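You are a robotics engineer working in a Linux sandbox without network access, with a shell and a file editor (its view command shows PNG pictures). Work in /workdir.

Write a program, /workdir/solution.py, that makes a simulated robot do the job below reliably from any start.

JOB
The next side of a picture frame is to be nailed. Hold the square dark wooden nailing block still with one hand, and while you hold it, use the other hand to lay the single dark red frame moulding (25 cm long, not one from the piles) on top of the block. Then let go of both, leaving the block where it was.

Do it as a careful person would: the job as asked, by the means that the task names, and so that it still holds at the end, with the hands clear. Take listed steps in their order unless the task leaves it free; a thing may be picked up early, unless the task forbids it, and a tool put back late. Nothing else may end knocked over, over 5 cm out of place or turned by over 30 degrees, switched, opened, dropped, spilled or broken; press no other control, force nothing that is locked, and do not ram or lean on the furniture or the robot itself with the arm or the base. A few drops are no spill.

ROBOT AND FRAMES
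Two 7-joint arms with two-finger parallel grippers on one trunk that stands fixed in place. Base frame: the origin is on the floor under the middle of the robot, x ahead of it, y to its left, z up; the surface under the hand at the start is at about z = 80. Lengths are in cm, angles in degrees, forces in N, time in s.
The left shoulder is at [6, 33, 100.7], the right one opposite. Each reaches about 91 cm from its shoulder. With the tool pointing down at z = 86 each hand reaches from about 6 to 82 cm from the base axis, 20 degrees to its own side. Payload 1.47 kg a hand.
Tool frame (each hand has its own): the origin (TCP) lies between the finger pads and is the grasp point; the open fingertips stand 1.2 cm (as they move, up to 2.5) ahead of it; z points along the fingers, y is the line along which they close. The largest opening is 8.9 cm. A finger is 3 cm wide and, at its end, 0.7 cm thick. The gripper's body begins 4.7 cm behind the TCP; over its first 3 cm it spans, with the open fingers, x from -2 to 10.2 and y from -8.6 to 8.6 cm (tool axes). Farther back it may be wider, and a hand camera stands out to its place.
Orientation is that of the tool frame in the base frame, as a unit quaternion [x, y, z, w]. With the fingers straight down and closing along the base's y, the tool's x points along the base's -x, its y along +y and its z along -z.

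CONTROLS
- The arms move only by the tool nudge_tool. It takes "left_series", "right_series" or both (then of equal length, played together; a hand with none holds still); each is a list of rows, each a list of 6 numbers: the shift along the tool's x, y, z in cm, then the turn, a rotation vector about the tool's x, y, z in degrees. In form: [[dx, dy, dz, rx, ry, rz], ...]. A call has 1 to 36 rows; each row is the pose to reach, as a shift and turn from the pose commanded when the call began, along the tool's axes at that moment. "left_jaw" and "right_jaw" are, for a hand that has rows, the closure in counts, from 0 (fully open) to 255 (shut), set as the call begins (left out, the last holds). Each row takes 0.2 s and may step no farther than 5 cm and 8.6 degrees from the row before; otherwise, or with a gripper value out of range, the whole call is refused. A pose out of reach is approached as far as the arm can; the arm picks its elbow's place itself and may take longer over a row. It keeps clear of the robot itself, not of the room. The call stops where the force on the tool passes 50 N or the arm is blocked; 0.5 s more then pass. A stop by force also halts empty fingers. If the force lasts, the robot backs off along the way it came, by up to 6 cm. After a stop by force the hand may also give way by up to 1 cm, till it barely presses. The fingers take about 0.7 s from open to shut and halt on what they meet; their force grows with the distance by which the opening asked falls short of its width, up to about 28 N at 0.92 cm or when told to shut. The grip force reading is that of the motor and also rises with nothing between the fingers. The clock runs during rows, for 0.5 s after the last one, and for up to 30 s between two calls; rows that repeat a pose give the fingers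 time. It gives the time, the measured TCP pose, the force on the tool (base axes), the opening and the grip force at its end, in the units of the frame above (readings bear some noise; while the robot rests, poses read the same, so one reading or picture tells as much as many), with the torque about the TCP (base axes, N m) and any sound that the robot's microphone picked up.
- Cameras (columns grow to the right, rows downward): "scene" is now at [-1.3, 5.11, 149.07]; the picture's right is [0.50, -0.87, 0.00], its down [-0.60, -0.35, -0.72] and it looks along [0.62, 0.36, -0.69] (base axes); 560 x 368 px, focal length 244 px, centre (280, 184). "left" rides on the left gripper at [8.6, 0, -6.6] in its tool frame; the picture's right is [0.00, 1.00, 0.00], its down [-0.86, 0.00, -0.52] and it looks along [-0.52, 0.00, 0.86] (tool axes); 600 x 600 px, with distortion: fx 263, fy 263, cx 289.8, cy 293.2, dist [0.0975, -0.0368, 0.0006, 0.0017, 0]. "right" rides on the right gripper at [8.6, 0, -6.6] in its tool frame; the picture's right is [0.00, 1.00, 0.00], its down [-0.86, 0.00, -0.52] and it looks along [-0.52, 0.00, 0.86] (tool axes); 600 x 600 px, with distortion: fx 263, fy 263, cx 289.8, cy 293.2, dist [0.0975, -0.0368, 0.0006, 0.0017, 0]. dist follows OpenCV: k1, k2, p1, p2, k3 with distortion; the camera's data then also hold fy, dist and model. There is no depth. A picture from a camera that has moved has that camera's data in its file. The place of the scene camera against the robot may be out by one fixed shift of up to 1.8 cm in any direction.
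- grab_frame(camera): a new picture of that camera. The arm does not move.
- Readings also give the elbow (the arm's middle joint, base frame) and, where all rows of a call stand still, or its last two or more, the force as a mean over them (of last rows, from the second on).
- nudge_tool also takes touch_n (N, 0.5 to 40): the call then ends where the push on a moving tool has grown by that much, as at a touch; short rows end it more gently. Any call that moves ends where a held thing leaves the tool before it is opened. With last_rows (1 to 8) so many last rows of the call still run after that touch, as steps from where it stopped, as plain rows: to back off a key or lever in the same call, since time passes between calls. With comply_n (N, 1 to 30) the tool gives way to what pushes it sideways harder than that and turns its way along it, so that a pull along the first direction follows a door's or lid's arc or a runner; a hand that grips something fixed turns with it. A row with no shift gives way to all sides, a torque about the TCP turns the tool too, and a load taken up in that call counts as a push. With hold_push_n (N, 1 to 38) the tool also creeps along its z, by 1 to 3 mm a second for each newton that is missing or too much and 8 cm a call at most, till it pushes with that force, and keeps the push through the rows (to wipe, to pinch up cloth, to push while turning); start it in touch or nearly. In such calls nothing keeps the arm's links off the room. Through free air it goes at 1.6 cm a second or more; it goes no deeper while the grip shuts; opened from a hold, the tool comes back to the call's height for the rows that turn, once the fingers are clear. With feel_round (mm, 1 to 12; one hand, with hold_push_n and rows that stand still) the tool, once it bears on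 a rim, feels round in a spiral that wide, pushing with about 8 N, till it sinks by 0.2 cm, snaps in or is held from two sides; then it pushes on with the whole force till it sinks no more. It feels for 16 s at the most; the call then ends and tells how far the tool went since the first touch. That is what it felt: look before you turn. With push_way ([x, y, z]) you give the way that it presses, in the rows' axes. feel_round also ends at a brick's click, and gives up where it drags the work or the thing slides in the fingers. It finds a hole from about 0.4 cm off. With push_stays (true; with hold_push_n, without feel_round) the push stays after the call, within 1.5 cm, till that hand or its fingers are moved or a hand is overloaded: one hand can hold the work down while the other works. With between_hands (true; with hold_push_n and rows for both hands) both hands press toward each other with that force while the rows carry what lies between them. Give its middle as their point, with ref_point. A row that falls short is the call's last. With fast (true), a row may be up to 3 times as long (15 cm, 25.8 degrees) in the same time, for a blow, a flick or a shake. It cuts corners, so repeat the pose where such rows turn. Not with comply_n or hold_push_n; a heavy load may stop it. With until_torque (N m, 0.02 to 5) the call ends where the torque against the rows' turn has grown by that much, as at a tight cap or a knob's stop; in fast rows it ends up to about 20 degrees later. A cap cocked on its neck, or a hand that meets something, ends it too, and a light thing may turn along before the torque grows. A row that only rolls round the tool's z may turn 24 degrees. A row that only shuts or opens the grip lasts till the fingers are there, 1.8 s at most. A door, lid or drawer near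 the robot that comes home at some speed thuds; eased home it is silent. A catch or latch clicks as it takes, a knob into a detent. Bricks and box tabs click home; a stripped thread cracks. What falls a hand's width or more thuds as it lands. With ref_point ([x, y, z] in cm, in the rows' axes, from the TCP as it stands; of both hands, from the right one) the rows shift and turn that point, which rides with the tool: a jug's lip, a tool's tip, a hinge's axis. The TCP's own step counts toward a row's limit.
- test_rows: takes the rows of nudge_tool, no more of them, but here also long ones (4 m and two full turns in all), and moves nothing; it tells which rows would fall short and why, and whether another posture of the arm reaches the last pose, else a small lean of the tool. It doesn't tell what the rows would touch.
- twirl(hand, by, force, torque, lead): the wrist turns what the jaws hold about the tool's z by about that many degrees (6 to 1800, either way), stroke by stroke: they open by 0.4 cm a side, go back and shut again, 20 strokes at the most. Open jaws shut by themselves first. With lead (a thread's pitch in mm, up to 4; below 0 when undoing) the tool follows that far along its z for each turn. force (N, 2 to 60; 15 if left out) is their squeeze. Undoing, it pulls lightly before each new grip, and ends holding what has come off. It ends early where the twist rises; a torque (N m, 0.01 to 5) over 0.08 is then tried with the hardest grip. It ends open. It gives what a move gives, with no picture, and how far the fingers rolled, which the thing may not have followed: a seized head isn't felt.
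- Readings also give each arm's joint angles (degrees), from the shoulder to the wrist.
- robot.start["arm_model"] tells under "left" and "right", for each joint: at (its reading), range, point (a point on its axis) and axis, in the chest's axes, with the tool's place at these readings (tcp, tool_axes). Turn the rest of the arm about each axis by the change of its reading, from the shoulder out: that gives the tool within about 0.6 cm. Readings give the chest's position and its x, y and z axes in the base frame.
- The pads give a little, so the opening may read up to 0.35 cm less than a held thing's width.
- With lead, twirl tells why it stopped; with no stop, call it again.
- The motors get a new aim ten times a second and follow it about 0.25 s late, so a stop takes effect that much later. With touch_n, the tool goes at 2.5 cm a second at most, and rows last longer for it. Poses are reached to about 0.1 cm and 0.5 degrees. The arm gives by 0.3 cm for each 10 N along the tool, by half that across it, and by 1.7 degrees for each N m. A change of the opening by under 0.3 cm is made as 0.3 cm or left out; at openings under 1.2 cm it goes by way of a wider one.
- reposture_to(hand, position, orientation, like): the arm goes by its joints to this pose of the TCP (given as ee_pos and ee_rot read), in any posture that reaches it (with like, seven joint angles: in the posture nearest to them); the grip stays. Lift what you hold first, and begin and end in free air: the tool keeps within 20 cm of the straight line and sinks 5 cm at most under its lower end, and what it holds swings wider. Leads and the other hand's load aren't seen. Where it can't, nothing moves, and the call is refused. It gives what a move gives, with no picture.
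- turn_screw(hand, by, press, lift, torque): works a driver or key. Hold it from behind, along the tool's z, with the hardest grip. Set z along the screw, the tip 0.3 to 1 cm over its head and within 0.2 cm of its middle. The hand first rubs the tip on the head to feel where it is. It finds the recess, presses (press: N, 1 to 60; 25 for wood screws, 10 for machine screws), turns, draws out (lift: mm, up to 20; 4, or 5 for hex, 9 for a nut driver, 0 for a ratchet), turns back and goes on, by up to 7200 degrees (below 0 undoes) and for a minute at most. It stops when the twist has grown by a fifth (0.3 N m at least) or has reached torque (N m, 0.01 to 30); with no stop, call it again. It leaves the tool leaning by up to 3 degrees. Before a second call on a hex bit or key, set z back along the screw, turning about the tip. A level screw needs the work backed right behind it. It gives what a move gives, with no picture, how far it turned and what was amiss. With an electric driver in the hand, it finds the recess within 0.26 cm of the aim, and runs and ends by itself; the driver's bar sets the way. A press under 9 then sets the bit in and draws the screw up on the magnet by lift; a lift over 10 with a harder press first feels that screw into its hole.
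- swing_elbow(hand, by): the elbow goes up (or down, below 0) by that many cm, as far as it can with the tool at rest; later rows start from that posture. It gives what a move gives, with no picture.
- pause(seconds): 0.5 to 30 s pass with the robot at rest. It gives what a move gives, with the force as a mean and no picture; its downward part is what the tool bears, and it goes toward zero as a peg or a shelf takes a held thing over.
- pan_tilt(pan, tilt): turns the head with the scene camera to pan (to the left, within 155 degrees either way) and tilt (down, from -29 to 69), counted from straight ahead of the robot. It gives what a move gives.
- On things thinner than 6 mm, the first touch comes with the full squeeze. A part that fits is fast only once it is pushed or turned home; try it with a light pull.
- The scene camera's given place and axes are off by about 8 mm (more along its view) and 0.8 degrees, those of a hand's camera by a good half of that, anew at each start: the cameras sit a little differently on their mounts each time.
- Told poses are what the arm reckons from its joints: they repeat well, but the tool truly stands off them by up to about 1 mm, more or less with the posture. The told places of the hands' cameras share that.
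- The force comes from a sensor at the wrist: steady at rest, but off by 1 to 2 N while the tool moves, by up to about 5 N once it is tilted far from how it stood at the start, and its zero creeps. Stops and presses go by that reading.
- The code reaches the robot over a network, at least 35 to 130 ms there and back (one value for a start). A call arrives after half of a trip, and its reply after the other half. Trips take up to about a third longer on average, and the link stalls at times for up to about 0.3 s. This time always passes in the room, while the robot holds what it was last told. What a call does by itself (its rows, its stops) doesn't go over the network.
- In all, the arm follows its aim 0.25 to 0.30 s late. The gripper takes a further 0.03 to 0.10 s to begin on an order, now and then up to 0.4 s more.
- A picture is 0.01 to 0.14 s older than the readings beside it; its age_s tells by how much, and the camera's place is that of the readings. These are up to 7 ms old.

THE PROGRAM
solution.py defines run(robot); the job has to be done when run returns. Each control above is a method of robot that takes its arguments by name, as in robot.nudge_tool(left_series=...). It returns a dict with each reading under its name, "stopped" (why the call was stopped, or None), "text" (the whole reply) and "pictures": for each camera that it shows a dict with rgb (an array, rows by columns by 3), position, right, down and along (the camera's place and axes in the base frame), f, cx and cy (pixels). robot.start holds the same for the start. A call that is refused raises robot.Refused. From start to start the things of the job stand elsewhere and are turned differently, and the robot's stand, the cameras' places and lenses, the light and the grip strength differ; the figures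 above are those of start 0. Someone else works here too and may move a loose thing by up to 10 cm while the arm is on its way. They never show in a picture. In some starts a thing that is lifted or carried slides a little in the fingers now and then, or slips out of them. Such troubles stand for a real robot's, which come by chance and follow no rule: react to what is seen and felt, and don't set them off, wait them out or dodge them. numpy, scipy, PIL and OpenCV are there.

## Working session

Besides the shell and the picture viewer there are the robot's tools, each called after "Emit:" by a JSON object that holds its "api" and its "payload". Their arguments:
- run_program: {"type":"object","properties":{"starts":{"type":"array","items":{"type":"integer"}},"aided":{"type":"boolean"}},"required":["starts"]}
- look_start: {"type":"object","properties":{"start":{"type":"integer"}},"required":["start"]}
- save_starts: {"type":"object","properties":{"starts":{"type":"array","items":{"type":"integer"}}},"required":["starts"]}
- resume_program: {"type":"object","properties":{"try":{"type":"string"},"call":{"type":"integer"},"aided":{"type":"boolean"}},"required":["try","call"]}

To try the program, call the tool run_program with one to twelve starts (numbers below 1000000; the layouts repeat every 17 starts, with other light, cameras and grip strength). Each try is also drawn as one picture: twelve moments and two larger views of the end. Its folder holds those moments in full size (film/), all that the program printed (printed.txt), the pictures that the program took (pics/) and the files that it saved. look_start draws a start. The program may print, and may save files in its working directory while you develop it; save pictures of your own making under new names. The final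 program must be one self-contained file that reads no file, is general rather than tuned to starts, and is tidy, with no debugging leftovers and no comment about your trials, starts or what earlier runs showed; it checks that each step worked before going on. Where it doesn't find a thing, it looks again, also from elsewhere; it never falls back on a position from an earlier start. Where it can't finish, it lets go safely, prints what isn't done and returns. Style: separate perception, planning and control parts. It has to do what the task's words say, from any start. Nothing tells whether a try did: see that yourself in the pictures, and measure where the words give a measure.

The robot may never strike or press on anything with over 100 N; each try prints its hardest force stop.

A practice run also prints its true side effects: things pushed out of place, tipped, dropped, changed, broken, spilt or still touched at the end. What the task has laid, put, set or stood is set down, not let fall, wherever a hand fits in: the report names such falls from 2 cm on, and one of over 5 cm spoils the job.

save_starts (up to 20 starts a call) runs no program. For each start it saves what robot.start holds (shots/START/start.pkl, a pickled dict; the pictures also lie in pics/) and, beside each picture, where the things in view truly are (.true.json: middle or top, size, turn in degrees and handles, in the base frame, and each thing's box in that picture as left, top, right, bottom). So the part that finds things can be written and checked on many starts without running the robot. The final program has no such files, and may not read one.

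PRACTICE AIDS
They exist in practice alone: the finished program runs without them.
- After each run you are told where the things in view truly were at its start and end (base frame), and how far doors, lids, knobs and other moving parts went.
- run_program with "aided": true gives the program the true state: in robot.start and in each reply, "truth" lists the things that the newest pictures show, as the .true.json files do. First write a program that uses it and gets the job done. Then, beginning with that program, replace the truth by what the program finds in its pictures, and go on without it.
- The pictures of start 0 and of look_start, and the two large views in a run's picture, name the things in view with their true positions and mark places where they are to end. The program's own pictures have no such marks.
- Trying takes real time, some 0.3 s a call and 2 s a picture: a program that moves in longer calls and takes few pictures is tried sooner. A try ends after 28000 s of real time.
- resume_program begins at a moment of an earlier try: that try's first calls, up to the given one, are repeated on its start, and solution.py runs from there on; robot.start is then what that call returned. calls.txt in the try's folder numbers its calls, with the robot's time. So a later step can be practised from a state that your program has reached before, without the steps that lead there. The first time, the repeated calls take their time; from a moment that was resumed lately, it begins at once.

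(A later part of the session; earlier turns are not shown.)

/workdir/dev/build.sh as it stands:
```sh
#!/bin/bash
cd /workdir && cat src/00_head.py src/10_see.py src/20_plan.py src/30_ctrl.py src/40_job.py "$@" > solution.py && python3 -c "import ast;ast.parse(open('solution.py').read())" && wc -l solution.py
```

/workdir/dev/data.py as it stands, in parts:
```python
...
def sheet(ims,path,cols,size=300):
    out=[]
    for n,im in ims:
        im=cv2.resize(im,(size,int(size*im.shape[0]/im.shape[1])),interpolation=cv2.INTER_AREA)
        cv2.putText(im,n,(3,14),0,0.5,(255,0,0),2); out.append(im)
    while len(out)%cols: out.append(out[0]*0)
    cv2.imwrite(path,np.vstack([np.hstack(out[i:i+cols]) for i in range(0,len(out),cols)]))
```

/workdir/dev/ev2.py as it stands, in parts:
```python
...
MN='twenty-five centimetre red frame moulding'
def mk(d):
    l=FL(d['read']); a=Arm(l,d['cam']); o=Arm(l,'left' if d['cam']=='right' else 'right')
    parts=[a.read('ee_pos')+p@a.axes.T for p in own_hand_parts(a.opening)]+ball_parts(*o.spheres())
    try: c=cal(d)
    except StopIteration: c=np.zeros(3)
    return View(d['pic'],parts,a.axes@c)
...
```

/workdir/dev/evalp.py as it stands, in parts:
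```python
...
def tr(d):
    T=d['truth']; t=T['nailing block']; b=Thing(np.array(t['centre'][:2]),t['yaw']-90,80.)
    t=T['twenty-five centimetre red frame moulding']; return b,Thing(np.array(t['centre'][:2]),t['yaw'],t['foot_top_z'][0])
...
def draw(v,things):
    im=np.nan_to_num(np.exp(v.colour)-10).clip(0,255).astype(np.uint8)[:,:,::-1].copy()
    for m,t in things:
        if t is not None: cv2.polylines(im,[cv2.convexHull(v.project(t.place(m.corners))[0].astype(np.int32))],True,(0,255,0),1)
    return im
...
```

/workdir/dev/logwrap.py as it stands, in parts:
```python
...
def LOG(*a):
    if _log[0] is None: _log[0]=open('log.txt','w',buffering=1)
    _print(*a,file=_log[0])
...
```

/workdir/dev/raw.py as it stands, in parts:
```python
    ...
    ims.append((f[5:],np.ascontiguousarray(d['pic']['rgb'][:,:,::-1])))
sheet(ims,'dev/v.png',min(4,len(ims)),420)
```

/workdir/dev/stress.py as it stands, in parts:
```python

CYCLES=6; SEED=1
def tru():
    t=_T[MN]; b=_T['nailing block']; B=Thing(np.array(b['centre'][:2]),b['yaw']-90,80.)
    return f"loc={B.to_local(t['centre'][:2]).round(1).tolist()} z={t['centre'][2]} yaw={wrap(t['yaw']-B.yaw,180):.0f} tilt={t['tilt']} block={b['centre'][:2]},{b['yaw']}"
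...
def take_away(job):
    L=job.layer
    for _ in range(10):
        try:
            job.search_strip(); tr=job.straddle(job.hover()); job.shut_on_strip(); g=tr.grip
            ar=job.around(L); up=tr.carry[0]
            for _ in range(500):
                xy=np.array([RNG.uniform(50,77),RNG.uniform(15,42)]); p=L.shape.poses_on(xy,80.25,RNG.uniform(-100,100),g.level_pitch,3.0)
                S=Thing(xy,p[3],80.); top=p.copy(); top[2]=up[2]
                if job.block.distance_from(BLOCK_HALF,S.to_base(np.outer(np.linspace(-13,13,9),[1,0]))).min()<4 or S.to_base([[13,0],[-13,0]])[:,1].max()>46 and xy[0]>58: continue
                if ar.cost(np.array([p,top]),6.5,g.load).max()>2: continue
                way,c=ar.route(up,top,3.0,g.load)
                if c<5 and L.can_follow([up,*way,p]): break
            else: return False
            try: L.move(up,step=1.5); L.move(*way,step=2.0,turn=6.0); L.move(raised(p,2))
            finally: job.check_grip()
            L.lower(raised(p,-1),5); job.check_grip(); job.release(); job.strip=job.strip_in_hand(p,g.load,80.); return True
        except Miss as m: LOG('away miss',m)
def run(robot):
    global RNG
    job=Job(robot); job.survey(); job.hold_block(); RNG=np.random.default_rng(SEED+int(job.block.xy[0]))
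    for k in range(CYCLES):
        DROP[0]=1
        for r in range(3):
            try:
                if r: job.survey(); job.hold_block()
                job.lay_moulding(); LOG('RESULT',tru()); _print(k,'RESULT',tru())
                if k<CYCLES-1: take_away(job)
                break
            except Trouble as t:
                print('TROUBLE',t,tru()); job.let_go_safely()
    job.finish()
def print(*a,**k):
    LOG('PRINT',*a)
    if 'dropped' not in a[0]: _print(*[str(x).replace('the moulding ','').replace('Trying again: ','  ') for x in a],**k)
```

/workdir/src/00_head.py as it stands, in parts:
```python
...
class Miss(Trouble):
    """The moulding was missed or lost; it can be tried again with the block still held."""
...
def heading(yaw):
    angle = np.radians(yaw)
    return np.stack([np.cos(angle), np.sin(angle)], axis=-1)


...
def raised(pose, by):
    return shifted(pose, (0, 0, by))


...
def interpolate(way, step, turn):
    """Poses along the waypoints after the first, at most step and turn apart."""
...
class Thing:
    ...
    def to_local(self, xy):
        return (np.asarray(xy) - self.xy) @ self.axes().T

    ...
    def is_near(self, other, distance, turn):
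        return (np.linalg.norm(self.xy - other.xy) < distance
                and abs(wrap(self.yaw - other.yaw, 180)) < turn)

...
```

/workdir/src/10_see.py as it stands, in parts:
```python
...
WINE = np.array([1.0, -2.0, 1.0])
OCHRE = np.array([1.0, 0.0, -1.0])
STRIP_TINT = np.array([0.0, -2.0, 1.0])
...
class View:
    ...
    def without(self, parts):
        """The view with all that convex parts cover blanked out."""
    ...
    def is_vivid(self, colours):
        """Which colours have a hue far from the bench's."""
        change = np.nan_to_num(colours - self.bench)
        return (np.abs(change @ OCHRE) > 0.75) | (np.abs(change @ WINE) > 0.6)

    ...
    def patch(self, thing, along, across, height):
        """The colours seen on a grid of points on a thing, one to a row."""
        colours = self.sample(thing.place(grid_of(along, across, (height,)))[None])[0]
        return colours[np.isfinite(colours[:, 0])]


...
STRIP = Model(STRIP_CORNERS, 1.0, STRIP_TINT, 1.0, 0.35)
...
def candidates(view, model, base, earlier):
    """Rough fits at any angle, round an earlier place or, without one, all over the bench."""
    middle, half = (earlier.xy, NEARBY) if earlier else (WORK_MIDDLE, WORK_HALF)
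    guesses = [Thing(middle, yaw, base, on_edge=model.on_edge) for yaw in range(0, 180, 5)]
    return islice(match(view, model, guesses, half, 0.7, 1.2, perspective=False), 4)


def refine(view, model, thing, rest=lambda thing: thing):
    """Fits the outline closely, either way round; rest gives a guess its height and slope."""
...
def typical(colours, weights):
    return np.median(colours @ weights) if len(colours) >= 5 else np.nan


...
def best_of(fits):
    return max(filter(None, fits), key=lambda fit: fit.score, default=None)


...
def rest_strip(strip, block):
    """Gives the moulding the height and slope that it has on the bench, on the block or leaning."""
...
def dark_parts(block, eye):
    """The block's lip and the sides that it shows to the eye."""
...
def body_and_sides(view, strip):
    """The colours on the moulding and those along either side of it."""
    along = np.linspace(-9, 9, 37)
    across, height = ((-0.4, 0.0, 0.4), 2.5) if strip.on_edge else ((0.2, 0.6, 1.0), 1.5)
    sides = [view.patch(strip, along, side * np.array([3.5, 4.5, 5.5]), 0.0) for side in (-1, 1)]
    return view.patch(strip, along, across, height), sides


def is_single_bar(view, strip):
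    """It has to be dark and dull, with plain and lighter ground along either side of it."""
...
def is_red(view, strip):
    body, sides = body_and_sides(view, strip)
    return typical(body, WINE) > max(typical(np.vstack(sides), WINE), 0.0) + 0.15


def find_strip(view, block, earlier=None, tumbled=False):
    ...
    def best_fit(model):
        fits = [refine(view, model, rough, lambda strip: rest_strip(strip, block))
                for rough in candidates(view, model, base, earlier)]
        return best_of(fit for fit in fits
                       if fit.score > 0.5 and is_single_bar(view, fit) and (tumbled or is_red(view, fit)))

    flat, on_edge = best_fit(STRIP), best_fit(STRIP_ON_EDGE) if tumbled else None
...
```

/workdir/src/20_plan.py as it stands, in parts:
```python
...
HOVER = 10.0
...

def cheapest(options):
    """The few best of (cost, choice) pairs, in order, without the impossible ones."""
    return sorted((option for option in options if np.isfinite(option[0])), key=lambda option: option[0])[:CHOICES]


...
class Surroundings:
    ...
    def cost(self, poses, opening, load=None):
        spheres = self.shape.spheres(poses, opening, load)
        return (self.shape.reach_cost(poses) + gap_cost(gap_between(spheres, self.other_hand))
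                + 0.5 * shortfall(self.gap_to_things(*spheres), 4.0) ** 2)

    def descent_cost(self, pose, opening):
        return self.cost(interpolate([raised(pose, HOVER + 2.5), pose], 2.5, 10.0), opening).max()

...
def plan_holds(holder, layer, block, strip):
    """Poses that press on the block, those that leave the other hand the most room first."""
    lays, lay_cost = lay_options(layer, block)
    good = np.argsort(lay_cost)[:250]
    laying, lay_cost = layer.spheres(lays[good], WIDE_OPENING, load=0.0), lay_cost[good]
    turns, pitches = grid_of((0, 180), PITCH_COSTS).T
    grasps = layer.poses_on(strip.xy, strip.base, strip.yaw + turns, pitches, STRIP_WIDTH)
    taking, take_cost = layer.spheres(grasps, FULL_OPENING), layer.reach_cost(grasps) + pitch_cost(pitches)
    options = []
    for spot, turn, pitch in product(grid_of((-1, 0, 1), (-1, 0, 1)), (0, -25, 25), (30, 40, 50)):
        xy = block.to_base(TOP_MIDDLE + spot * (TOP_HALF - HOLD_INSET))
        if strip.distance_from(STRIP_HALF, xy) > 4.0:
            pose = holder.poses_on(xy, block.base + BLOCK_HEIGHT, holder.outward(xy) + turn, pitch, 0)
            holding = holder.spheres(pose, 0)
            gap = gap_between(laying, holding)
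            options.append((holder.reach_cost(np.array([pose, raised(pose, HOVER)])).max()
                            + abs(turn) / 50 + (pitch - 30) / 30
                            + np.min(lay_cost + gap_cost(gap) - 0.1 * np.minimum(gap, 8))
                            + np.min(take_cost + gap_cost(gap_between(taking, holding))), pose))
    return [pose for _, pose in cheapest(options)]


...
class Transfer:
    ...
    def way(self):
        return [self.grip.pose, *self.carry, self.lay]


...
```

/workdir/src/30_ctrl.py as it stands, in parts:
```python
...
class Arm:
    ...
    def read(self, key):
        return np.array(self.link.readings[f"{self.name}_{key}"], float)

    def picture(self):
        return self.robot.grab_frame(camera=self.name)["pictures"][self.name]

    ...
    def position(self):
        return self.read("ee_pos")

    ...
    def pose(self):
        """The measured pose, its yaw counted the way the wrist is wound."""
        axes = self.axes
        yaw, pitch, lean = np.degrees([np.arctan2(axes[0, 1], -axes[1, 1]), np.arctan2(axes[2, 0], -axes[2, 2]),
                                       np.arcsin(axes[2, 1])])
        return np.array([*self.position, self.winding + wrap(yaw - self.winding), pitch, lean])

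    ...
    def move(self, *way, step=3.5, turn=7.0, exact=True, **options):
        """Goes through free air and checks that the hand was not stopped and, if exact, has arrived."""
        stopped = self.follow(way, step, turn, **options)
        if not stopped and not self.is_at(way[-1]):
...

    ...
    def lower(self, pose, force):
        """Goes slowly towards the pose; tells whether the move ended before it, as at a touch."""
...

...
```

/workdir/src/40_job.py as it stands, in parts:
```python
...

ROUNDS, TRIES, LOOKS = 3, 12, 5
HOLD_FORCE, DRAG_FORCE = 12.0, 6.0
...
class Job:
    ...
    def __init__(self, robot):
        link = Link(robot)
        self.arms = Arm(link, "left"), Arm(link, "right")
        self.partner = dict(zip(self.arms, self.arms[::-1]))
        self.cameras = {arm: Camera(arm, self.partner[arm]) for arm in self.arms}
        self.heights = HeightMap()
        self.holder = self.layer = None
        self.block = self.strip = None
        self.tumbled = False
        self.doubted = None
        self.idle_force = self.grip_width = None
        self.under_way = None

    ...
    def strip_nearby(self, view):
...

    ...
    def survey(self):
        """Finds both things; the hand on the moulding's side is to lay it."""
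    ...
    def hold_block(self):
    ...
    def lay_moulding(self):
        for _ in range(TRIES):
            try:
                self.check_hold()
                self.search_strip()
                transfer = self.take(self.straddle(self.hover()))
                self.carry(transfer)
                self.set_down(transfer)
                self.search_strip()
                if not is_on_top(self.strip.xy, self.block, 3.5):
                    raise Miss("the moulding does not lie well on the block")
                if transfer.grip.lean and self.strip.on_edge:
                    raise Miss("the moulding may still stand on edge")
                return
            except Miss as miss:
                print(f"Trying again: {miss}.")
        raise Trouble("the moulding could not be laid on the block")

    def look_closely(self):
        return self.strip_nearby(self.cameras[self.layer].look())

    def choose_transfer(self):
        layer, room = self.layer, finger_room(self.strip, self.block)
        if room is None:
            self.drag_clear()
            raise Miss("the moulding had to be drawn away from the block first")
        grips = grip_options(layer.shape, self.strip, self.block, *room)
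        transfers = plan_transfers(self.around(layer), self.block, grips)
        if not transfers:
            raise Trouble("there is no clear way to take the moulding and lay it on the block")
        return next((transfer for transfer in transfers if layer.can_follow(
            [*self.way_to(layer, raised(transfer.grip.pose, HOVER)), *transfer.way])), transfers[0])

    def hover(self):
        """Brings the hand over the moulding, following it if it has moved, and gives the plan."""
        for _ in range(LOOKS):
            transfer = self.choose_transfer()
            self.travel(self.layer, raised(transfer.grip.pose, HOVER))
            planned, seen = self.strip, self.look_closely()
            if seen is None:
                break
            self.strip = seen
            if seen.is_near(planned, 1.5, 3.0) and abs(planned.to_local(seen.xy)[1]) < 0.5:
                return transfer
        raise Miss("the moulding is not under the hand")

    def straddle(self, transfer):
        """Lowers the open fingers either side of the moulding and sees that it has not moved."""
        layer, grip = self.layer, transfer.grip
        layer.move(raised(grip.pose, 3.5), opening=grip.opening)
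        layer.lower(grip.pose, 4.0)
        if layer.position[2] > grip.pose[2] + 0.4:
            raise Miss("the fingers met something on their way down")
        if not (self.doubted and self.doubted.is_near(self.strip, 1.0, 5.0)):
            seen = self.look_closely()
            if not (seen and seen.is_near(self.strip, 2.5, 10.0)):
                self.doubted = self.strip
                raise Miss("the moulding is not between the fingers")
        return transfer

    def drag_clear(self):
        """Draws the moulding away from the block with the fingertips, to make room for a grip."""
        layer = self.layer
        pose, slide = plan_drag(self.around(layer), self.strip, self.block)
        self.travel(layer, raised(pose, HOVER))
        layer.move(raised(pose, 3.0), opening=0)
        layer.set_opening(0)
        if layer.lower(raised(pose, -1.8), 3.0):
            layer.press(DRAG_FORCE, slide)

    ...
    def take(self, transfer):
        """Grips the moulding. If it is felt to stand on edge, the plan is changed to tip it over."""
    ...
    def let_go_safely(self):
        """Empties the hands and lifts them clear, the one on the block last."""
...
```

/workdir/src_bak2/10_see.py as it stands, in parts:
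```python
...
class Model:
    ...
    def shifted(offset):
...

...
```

```bash
cd /workdir; cat > dev/why.py <<'E'
import sys; sys.path.insert(0,'dev')
from ev2 import *
for a in sys.argv[1:]:
    r,k=a.split(':'); f=glob.glob(f'runs/{r}/v{int(k):02d}_*.pkl')[0]; d=pickle.load(open(f,'rb')); d['file']=f
    v=mk(d); b,m=tr(d); v=v.without(dark_parts(b,v.eye)); print(a,m,d['truth'][MN]['tilt'],'bench',(v.bench@OCHRE).round(2),(v.bench@WINE).round(2))
    for rough in [m,*candidates(v,STRIP,m.base,m)]:
        s=refine(v,STRIP,rough,lambda s:rest_strip(s,b)); body,sides=body_and_sides(v,s); be=np.vstack(sides)
        print('  ',m.to_local(rough.xy).round(1),m.to_local(s.xy).round(1),round(s.score,2),'wine',round(typical(body,WINE),2),'contrast',np.round([typical(body,STRIP_TINT)-typical(x,STRIP_TINT) for x in sides],2),'vivid',v.is_vivid(be).mean().round(2),'side',np.round([typical(be,OCHRE),typical(be,WINE)],2))
E
python3 dev/why.py 013_start1:51 013_start1:99 013_start3:50 013_start3:11 013_start3:161
```

```text
013_start1:51 (63.8, 1.6, 83.0) at 137 degrees 180 bench 0.27 -0.12
   [0. 0.] [0.1 0.1] 0.44 wine 0.05 contrast [0.82 0.92] vivid 0.0 side [ 0.82 -0.13]
   [0.5 0.5] [0.1 0.1] 0.44 wine 0.05 contrast [0.82 0.92] vivid 0.0 side [ 0.82 -0.13]
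   [5.5 0.3] [ 5.5 -0.1] 0.34 wine 0.05 contrast [0.96 0.8 ] vivid 0.0 side [ 0.85 -0.16]
   [-4.   0.1] [0.  0.1] 0.44 wine 0.05 contrast [0.81 0.92] vivid 0.0 side [ 0.82 -0.13]
   [9.5 1.2] [4.9 0.1] 0.36 wine 0.05 contrast [0.97 0.81] vivid 0.0 side [ 0.86 -0.15]
013_start1:99 (63.8, 1.6, 83.0) at 137 degrees 180 bench 0.26 -0.12
   [0. 0.] [0. 0.] 0.39 wine 0.05 contrast [0.82 0.89] vivid 0.0 side [ 0.82 -0.13]
   [0.5 0.5] [-0. -0.] 0.39 wine 0.05 contrast [0.83 0.91] vivid 0.0 side [ 0.82 -0.13]
   [5.5 0.3] [ 3.8 -0.2] 0.33 wine 0.05 contrast [0.93 0.83] vivid 0.0 side [ 0.84 -0.15]
   [-4.4  0.7] [0.  0.1] 0.43 wine 0.05 contrast [0.82 0.91] vivid 0.0 side [ 0.82 -0.13]
   [9.5 1.2] [5.4 0.1] 0.35 wine 0.05 contrast [0.96 0.8 ] vivid 0.0 side [ 0.86 -0.15]
013_start3:50 (57.9, 14.3, 79.9) at -37 degrees 170 bench 0.42 0.04
   [0. 0.] [-1.2 -0.1] 0.64 wine 0.08 contrast [1.09 1.08] vivid 0.0 side [0.42 0.06]
   [0. 0.] [-1.2 -0.1] 0.64 wine 0.08 contrast [1.09 1.08] vivid 0.0 side [0.42 0.06]
   [-8.   0.1] [-7.2 -0.1] 0.66 wine 0.08 contrast [1.08 1.12] vivid 0.0 side [0.42 0.06]
   [-12.5   0.3] [-7.  -0.2] 0.67 wine 0.08 contrast [1.08 1.12] vivid 0.0 side [0.42 0.06]
   [-3.6 -1. ] [-6.7 -0.2] 0.68 wine 0.08 contrast [1.11 1.07] vivid 0.0 side [0.42 0.06]
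013_start3:11 (65.7, 8.5, 83.0) at -34 degrees 0 bench 0.42 0.04
   [0. 0.] [-0.2 -0.4] 0.6 wine 0.56 contrast [1.41 1.15] vivid 0.0 side [0.47 0.01]
   [-0.2 -1. ] [-0.  -0.4] 0.59 wine 0.56 contrast [1.41 1.14] vivid 0.0 side [0.47 0.  ]
   [ 4.3 -1.3] [ 0.7 -1.6] 0.58 wine 0.55 contrast [1.2  0.86] vivid 0.0 side [ 0.54 -0.04]
   [-4.3 -1.2] [-0.2 -0.4] 0.6 wine 0.56 contrast [1.4  1.13] vivid 0.0 side [0.47 0.01]
   [ 8.4 -1.1] [ 3.8 -1.7] 0.51 wine 0.5 contrast [1.08 0.58] vivid 0.0 side [ 0.6  -0.06]
013_start3:161 (58.6, 18.4, 78.9) at -55 degrees 133 bench 0.41 0.03
   [0. 0.] [-2.7 -0. ] 0.76 wine 0.53 contrast [1.55 1.5 ] vivid 0.0 side [0.43 0.06]
   [-4.6  0.7] [-3.6 -0. ] 0.77 wine 0.51 contrast [1.56 1.5 ] vivid 0.0 side [0.42 0.06]
   [0.8 1.1] [-3.6 -0.2] 0.77 wine 0.52 contrast [1.58 1.52] vivid 0.0 side [0.42 0.06]
   [-9.3 -1.1] [-5.6 -0.3] 0.48 wine 0.1 contrast [1.13 1.19] vivid 0.0 side [0.42 0.06]
   [4.9 0.9] [ 0.2 -0.1] 0.66 wine 0.48 contrast [1.49 1.41] vivid 0.0 side [0.43 0.06]
```

```bash
cd /workdir; cat > dev/t6.py <<'E'
import sys; sys.path.insert(0,'dev')
from ev2 import *
ims=[]
for a in sys.argv[1:]:
    r,k=a.split(':'); f=glob.glob(f'runs/{r}/v{int(k):02d}_*.pkl')[0]; d=pickle.load(open(f,'rb')); d['file']=f
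    v=mk(d); b,m=tr(d); v=v.without(dark_parts(b,v.eye)); s=refine(v,STRIP,m,lambda s:rest_strip(s,b))
    ims.append((a,draw(v,[(STRIP,s)])))
    print(a,'profile',np.round([typical(v.patch(s,np.linspace(-6,8,30),(x,),1.0),STRIP_TINT) for x in np.arange(-2.6,2.7,.2)],1))
sheet(ims,'dev/v.png',min(3,len(ims)),600)
E
python3 dev/t6.py 013_start1:51 013_start3:50 013_start3:11
```

```text
013_start1:51 profile [-5.1 -5.1 -5.  -4.9 -4.6 -4.3 -4.2 -4.3 -4.4 -4.4 -4.4 -4.4 -4.4 -4.4
 -4.4 -4.4 -4.4 -4.4 -4.4 -4.4 -4.3 -4.4 -4.5 -4.6 -4.7 -4.9 -5. ]
013_start3:50 profile [-5.  -5.  -5.  -4.9 -4.9 -4.9 -4.7 -4.3 -4.2 -4.2 -4.2 -4.2 -4.2 -4.2
 -4.2 -4.2 -4.2 -4.2 -4.2 -4.  -3.9 -4.4 -4.9 -5.  -5.1 -5.1 -5.2]
013_start3:11 profile [-5.  -4.3 -4.4 -4.4 -4.3 -4.2 -4.1 -3.9 -4.1 -4.6 -4.7 -4.3 -3.9 -3.8
 -3.7 -3.7 -3.7 -3.7 -3.7 -3.8 -3.9 -3.9 -4.  -4.2 -4.4 -4.6 -4.6]
```

View /workdir/dev/v.png

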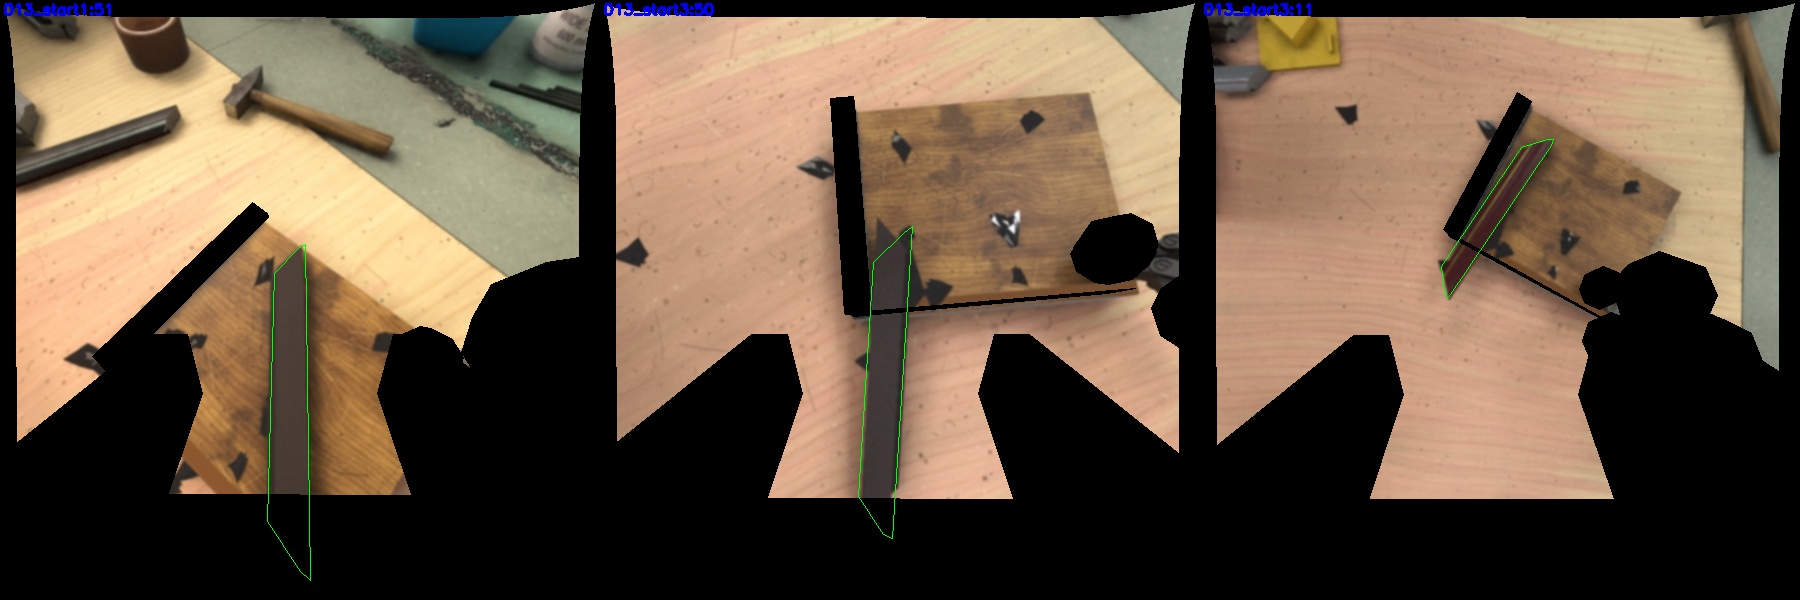

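```bash
cd /workdir; python3 - <<'E'
p='src/10_see.py'; s=open(p).read()
s=s.replace('''        return best_of(fit for fit in fits
                       if fit.score > 0.5 and is_single_bar(view, fit) and (tumbled or is_red(view, fit)))
''','''        return best_of(fit for fit in fits if fit.score > (0.35 if earlier else 0.5)
                       and is_single_bar(view, fit) and (tumbled or is_red(view, fit)))
''')
open(p,'w').write(s)
p='src/20_plan.py'; s=open(p).read()
s=s.replace('''def cheapest(options):''','''def hovering(pose):
    """The pose to come down from: above, and so far back that the camera sees all round the goal."""
    return shifted(pose, (*(-HOVER * np.sin(np.radians(pose[4])) * heading(pose[3])), HOVER))


def cheapest(options):''')
s=s.replace("return self.cost(interpolate([raised(pose, HOVER + 2.5), pose], 2.5, 10.0), opening).max()",
 "return self.cost(np.array([hovering(pose), raised(pose, 3.5), pose]), opening).max()")
s=s.replace("np.array([pose, raised(pose, HOVER)])","np.array([pose, raised(pose, 3.5)])")
open(p,'w').write(s)
p='src/40_job.py'; s=open(p).read()
s=s.replace("raised(pose, HOVER)","hovering(pose)").replace("raised(transfer.grip.pose, HOVER)","hovering(transfer.grip.pose)")
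s=s.replace("        self.doubted = None\n","        self.called_off = None\n")
s=s.replace("transfer = self.take(self.straddle(self.hover()))","transfer = self.take(self.approach())")
a=s.index("    def look_closely(self):"); b=s.index("    def choose_transfer")
s=s[:a]+'''    def approach(self):
        """Gets the open fingers round the moulding, looking at it closely on the way.

        If the last approach was called off though the moulding has not moved, the sight from above is relied on.
        """
        false_alarm = self.called_off and self.called_off.is_near(self.strip, 1.5, 5.0)
        self.called_off = None if false_alarm else self.strip

        def look():
            return self.strip if false_alarm else self.strip_nearby(self.cameras[self.layer].look())

        transfer = self.hover(look)
        self.straddle(transfer.grip, look)
        self.called_off = None
        return transfer

'''+s[b:]
s=s.replace("    def hover(self):","    def hover(self, look):").replace("planned, seen = self.strip, self.look_closely()","planned, seen = self.strip, look()")
a=s.index("    def straddle(self, transfer):"); b=s.index("    def drag_clear")
s=s[:a]+'''    def straddle(self, grip, look):
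        """Lowers the open fingers either side of the moulding and sees that it has not moved."""
        layer = self.layer
        layer.move(raised(grip.pose, 3.5), opening=grip.opening)
        layer.lower(grip.pose, 4.0)
        if layer.position[2] > grip.pose[2] + 0.4:
            raise Miss("the fingers met something on their way down")
        seen = look()
        if not (seen and seen.is_near(self.strip, 3.0, 10.0)):
            raise Miss("the moulding is not between the fingers")

'''+s[b:]
s=s.replace("ROUNDS, TRIES, LOOKS = 3, 12, 5","ROUNDS, TRIES, LOOKS = 3, 12, 4")
open(p,'w').write(s)
p='dev/stress.py'; s=open(p).read()
s=s.replace("job.straddle(job.hover())","job.approach()").replace("CYCLES=6; SEED=1","CYCLES=4; SEED=2")
s=s.replace("if r: job.survey(); job.hold_block()","if r or not HELD: job.survey(); job.hold_block(); HELD=True").replace("print('TROUBLE',t,tru()); job.let_go_safely()","print('TROUBLE',t,tru()); job.let_go_safely(); HELD=False").replace("    for k in range(CYCLES):","    HELD=True\n    for k in range(CYCLES):")
s=s.replace("job.lay_moulding(); LOG(","job.lay_moulding(); job.layer.picture(); LOG(")
open(p,'w').write(s)
E
grep -n "HOVER" src/*; dev/build.sh dev/logwrap.py dev/stress.py
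```

```text
src/20_plan.py:7:HOVER = 10.0
src/20_plan.py:27:    return shifted(pose, (*(-HOVER * np.sin(np.radians(pose[4])) * heading(pose[3])), HOVER))
1360 solution.py
```

Emit:
{"api": "run_program", "payload": {"starts": [2,7,10], "aided": true}}

```text
start 2: the program ran to its end; ended at 416 s after 252 calls; force stops 0; side effects: none; picture: runs/014_start2/film.png
truly, at the start (base frame, cm): nailing block middle [74.3, -3.1, 81.8], turned 86.0 degrees; twenty-five centimetre red frame moulding middle [65.7, 15.7, 80.9], turned -3.0 degrees; nailing block top [75.1, -3.2, 83.0], turned 85.0 degrees; drill speed switch middle [42.3, -43.7, 82.6], slid to 0.0 (shut 0.0, open 1.0); drill clutch ring middle [48.7, -46.8, 82.5], turned to -0.0 degrees (shut 0.0, open 288.0); drill chuck middle [52.0, -47.0, 82.4], turned to -0.0 degrees (shut 0.0, open 360.0); cordless drill middle [42.3, -51.0, 82.5], turned -3.0 degrees; drill trigger middle [44.8, -50.8, 82.5], slid to -0.0 (shut 0.0, open 0.8); charcoal picture frame middle [29.4, -52.4, 82.7], turned -92.0 degrees
truly, at the end (base frame, cm): nailing block middle [74.3, -3.1, 81.8], turned 86.0 degrees; twenty-five centimetre red frame moulding middle [77.0, -1.8, 83.9], turned -43.0 degrees; nailing block top [75.1, -3.2, 83.0], turned 85.0 degrees; drill speed switch middle [42.3, -43.7, 82.6], slid to 0.0 (shut 0.0, open 1.0); drill clutch ring middle [48.7, -46.8, 82.5], turned to -0.0 degrees (shut 0.0, open 288.0); drill chuck middle [52.0, -47.0, 82.4], turned to -0.0 degrees (shut 0.0, open 360.0); cordless drill middle [42.3, -51.0, 82.5], turned -3.0 degrees; drill trigger middle [44.8, -50.8, 82.5], slid to -0.0 (shut 0.0, open 0.8); black spacer strip middle [59.9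, -53.8, 80.3], turned -161.0 degrees; charcoal picture frame middle [29.4, -52.4, 82.7], turned -92.0 degrees; black spacer strip middle [58.1, -55.5, 80.3], turned -161.0 degrees; black picture frame middle [29.2, -52.2, 80.9], turned -90.0 degrees; black spacer strip middle [56.6, -57.1, 80.3], turned -161.0 degrees; front battery catch middle [44.2, -60.2, 82.5], turned to -0.0 degrees (shut 0.0, open 10.0); drill battery middle [41.4, -59.9, 82.5], turned -3.0 degrees; black spacer strip middle [56.1, -58.3, 80.3], turned -161.0 degrees
truly, parts that move: drill speed switch slides from 0 (shut) to 10 (open) mm: 0 at the start, 0 to 0 on the way, 0 at the end; drill clutch ring turns from 0 (shut) to 288 (open) degrees: -0 at the start, -0 to -0 on the way, -0 at the end; drill chuck turns from 0 (shut) to 360 (open) degrees: -0 at the start, -0 to -0 on the way, -0 at the end; drill trigger slides from 0 (shut) to 8 (open) mm: -0 at the start, -0 to -0 on the way, -0 at the end; rear battery catch turns from 0 (shut) to 10 (open) degrees: -0 at the start, -0 to -0 on the way, -0 at the end; front battery catch turns from 0 (shut) to 10 (open) degrees: -0 at the start, -0 to -0 on the way, -0 at the end; red mini drawer slides from 0 (shut) to 88 (open) mm: 0 at the start, 0 to 0 on the way, 0 at the end; green mini drawer slides from 0 (shut) to 88 (open) mm: -0 at the start, -0 to -0 on the way, -0 at the end
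The block is at (74.2, -3.0, 80.0) at -4 degrees, at (65.6, 15.7, 80.0) at 176 degrees.
The right hand holds the block.
  drop loc=[-4.5, 11.9] z=80.9 yaw=0 tilt=0 block=[74.3, -3.1],86.0
  had to be drawn away from the block first.
0 RESULT loc=[2.4, 1.5] z=83.9 yaw=-40 tilt=0 block=[74.3, -3.1],86.0
  slipped out of the fingers.
  slipped out of the fingers.
1 RESULT loc=[2.3, 1.6] z=83.9 yaw=-40 tilt=0 block=[74.3, -3.1],86.0
  slipped out of the fingers.
2 RESULT loc=[2.3, 1.6] z=83.9 yaw=-40 tilt=0 block=[74.3, -3.1],86.0
  slipped out of the fingers.
  slipped out of the fingers.
3 RESULT loc=[2.6, 1.5] z=83.9 yaw=-39 tilt=0 block=[74.3, -3.1],86.0
Done: lies on the block at (77.2, -1.9, 83.0) at 136 degrees.

start 7: the program ran to its end; ended at 501 s after 293 calls; force stops 0; side effects: none; picture: runs/014_start7/film.png
truly, at the start (base frame, cm): nailing block middle [73.3, -2.7, 81.8], turned -101.0 degrees; twenty-five centimetre red frame moulding middle [72.2, 32.3, 80.9], turned -19.0 degrees; nailing block top [72.5, -2.5, 83.0], turned -102.0 degrees
truly, at the end (base frame, cm): nailing block middle [73.3, -2.7, 81.8], turned -101.0 degrees; twenty-five centimetre red frame moulding middle [74.0, -3.1, 83.9], turned 108.0 degrees; nailing block top [72.5, -2.5, 83.0], turned -102.0 degrees; drill speed switch middle [42.3, -48.7, 82.6], slid to 0.0 (shut 0.0, open 1.0); drill clutch ring middle [48.7, -51.8, 82.5], turned to -0.0 degrees (shut 0.0, open 288.0); drill chuck middle [52.0, -52.0, 82.4], turned to -0.0 degrees (shut 0.0, open 360.0); cordless drill middle [42.3, -56.0, 82.5], turned -3.0 degrees; drill trigger middle [44.8, -55.7, 82.5], slid to -0.0 (shut 0.0, open 0.8)
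truly, parts that move: drill speed switch slides from 0 (shut) to 10 (open) mm: 0 at the start, 0 to 0 on the way, 0 at the end; drill clutch ring turns from 0 (shut) to 288 (open) degrees: -0 at the start, -0 to -0 on the way, -0 at the end; drill chuck turns from 0 (shut) to 360 (open) degrees: -0 at the start, -0 to -0 on the way, -0 at the end; drill trigger slides from 0 (shut) to 8 (open) mm: -0 at the start, -0 to -0 on the way, -0 at the end; red mini drawer slides from 0 (shut) to 88 (open) mm: 0 at the start, 0 to 0 on the way, 0 at the end; blue mini drawer slides from 0 (shut) to 88 (open) mm: -0 at the start, -0 to -0 on the way, 0 at the end; green mini drawer slides from 0 (shut) to 88 (open) mm: -0 at the start, -0 to -0 on the way, 0 at the end; pink mini drawer slides from 0 (shut) to 88 (open) mm: -0 at the start, -0 to -0 on the way, 0 at the end
The block is at (73.1, -2.6, 80.0) at 168 degrees, at (71.7, 32.4, 80.0) at 160 degrees.
The right hand holds the block.
  is not between the fingers.
  slipped out of the fingers.
  slipped out of the fingers.
0 RESULT loc=[-0.6, 0.1] z=83.9 yaw=-60 tilt=0 block=[73.3, -2.7],-101.0
  slipped out of the fingers.
1 RESULT loc=[-0.7, -0.0] z=83.9 yaw=-61 tilt=0 block=[73.3, -2.7],-101.0
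  drop loc=[5.9, -12.4] z=83.1 yaw=-23 tilt=20 block=[73.3, -2.7],-101.0
  slipped out of the fingers.
2 RESULT loc=[0.4, 0.4] z=83.9 yaw=-50 tilt=0 block=[73.3, -2.7],-101.0
  slipped out of the fingers.
3 RESULT loc=[-0.8, 0.3] z=83.9 yaw=-61 tilt=0 block=[73.3, -2.7],-101.0
Done: lies on the block at (73.3, -2.8, 83.0) at -72 degrees.

start 10: the program ran to its end; ended at 526 s after 354 calls; force stops 0; side effects: none; picture: runs/014_start10/film.png
truly, at the start (base frame, cm): nailing block middle [67.9, 4.5, 81.8], turned -169.0 degrees; twenty-five centimetre red frame moulding middle [69.4, 26.8, 80.9], turned 24.0 degrees; nailing block top [67.8, 5.3, 83.0], turned -170.0 degrees
truly, at the end (base frame, cm): nailing block middle [67.9, 4.5, 81.8], turned -169.0 degrees; twenty-five centimetre red frame moulding middle [66.7, 4.2, 83.9], turned -28.0 degrees; nailing block top [67.8, 5.3, 83.0], turned -170.0 degrees; drill speed switch middle [42.3, -48.7, 82.6], slid to 0.0 (shut 0.0, open 1.0); drill clutch ring middle [48.7, -51.8, 82.5], turned to -0.0 degrees (shut 0.0, open 288.0); drill chuck middle [52.0, -52.0, 82.4], turned to -0.0 degrees (shut 0.0, open 360.0); cordless drill middle [42.3, -56.0, 82.5], turned -3.0 degrees; drill trigger middle [44.8, -55.7, 82.5], slid to -0.0 (shut 0.0, open 0.8)
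truly, parts that move: drill speed switch slides from 0 (shut) to 10 (open) mm: 0 at the start, 0 to 0 on the way, 0 at the end; drill clutch ring turns from 0 (shut) to 288 (open) degrees: -0 at the start, -0 to -0 on the way, -0 at the end; drill chuck turns from 0 (shut) to 360 (open) degrees: -0 at the start, -0 to -0 on the way, -0 at the end; drill trigger slides from 0 (shut) to 8 (open) mm: -0 at the start, -0 to -0 on the way, -0 at the end; red mini drawer slides from 0 (shut) to 88 (open) mm: 0 at the start, 0 to 0 on the way, 0 at the end; blue mini drawer slides from 0 (shut) to 88 (open) mm: -0 at the start, -0 to -0 on the way, -0 at the end; green mini drawer slides from 0 (shut) to 88 (open) mm: -0 at the start, -0 to -0 on the way, -0 at the end; pink mini drawer slides from 0 (shut) to 88 (open) mm: -0 at the start, -0 to -0 on the way, -0 at the end
The block is at (67.4, 4.3, 80.0) at 102 degrees, at (69.7, 26.9, 80.0) at -156 degrees.
The right hand holds the block.
  drop loc=[21.2, -5.3] z=80.9 yaw=-76 tilt=0 block=[67.9, 4.5],-169.0
0 RESULT loc=[2.1, 0.5] z=83.9 yaw=40 tilt=0 block=[67.9, 4.5],-169.0
  slipped out of the fingers.
  slipped out of the fingers.
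  slipped out of the fingers.
1 RESULT loc=[2.4, 0.7] z=83.9 yaw=40 tilt=180 block=[67.9, 4.5],-169.0
  drop loc=[21.1, -8.6] z=80.9 yaw=27 tilt=180 block=[67.9, 4.5],-169.0
2 RESULT loc=[2.4, 0.7] z=83.9 yaw=40 tilt=180 block=[67.9, 4.5],-169.0
  drop loc=[18.4, 3.0] z=81.5 yaw=-88 tilt=90 block=[67.9, 4.5],-169.0
The moulding stands on edge; it will be tipped onto its back.
3 RESULT loc=[-0.1, 1.2] z=83.9 yaw=51 tilt=0 block=[67.9, 4.5],-169.0
Done: lies on the block at (65.1, 5.2, 83.0) at -28 degrees.
```

```bash
cd /workdir; grep -h "CANNOT\|TEXT\|TROUBLE\|None 0\." runs/014_*/log.txt | cut -c1-330 | head -20; echo; grep -c untwist runs/014_*/log.txt; grep -h "left the tool" runs/014_*/log.txt | sed 's/stopped in row/row/; s/(left hand).*tool[^[]*//; s/ F \[.*//' | cut -c1-130; grep -h "touch_n': 5" runs/014_*/log.txt | sed 's/stopped in row.*got/TOUCH/' | cut -c1-170 | head -8
```

```text
  find_strip None 0.45s
  find_strip None 0.38s
  find_block None 0.39s
  find_strip None 0.44s

runs/014_start10/log.txt:5
runs/014_start2/log.txt:5
runs/014_start7/log.txt:4
   send left 15 None {} -> row 9 [63.78, 23.58, 88.02, -13.12, 30.35, 0.13] w 2.53
   send left 9 None {} -> row 7 [69.09, 29.42, 87.95, 30.55, 29.98, -0.23] w 2.49
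   send left 7 None {} -> row 7 [65.4, 36.95, 88.04, 8.09, 30.08, 0.39] w 2.49
   send left 6 None {} -> row 6 [65.07, 20.6, 87.85, -16.54, 29.69, -0.46] w 2.56
   send left 4 None {} -> row 4 [61.76, 21.17, 87.92, -4.3, 30.15, -0.33] w 2.53
   send left 4 None {} -> row 4 [61.58, 21.27, 87.89, -4.76, 29.94, 0.03] w 2.49
   send left 14 None {} -> row 7 [60.26, 17.7, 87.9, -19.65, 30.19, 0.31] w 2.39
   send left 15 None {} -> row 15 [54.47, 26.92, 87.94, 66.51, 29.89, 0.06] w 2.53
   send left 12 None {} -> row 7 [60.97, 14.15, 87.98, -7.99, 29.86, 0.13] w 2.57
   send left 4 None {} -> row 4 [58.34, 16.86, 87.95, -1.39, 30.27, -0.14] w 2.51
   send left 4 None {} -> row 4 [76.38, 21.02, 87.94, -29.54, 30.11, 0.1] w 2.51
   send left 7 None {} -> row 5 [57.48, 18.16, 87.9, -43.85, 29.73, 0.02] w 2.57
   send left 4 None {} -> row 4 [55.05, 21.26, 88.0, -45.64, 29.66, -0.03] w 2.51
   send left 16 None {} -> row 9 [70.99, 25.14, 87.85, -34.87, 40.04, -0.2] w 2.4
   send left 16 None {} -> row 3 [71.15, 23.58, 87.93, -36.35, 30.05, 0.14] w 2.56
   send left 21 None {} -> row 7 [67.57, 8.32, 87.84, -37.5, 50.4, -0.37] w 2.4
   send left 16 None {} -> row 9 [58.74, 30.28, 88.03, -71.84, 30.07, -0.18] w 2.56
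   send left 17 None {} -> row 5 [68.65, 4.56, 87.88, -57.38, 50.26, -0.12] w 2.37
   send left 4 None {} -> row 4 [67.05, 14.49, 87.97, -26.89, 29.87, -0.12] w 2.43
   send left 4 None {} -> row 4 [52.25, 37.29, 87.87, -64.74, 30.12, -0.15] w 2.43
   send left 9 None {'touch_n': 5.0} -> TOUCH [66.91, 6.53, 86.09, -38.49, 30.23, 0.01] w 3.0 F [-0.3, -0.1, 0.0] [-3.8, -2.7, 11.5]
   send left 8 None {'touch_n': 5} -> TOUCH [63.98, 29.86, 83.08, -3.65, 30.06, 0.33] w 3.0 F [-0.1, 0.0, 0.1] [-3.0, -3.0, 12.5]
   send left 9 None {'touch_n': 5.0} -> TOUCH [67.02, 6.53, 86.2, -38.49, 30.13, 0.16] w 3.0 F [-0.3, -0.2, 0.0] [-2.1, -1.9, 12.1]
   send left 8 None {'touch_n': 5} -> TOUCH [72.81, 29.02, 83.28, -54.79, 40.0, 0.21] w 3.0 F [-0.3, -0.1, 0.1] [-2.3, -2.0, 11.8]
   send left 9 None {'touch_n': 5.0} -> TOUCH [67.03, 6.52, 86.1, -38.33, 30.07, -0.02] w 3.0 F [-0.2, -0.2, 0.1] [-2.1, -2.1, 11.8]
   send left 8 None {'touch_n': 5} -> TOUCH [59.11, 27.04, 83.19, 47.86, 30.14, 0.07] w 3.0 F [0.1, -0.2, 0.3] [-1.8, -1.6, 11.6]
   send left 9 None {'touch_n': 5.0} -> TOUCH [67.27, 5.09, 86.63, -28.58, 30.33, 45.04] w 1.81 F [0.3, -0.4, 0.0] [-1.7, -1.5, 11.4]
   send left 9 None {'touch_n': 5.0} -> TOUCH [76.54, -1.66, 86.25, -43.96, 30.42, 0.1] w 3.0 F [-0.2, 0.8, -0.5] [-4.8, -0.5, 12.0]
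```

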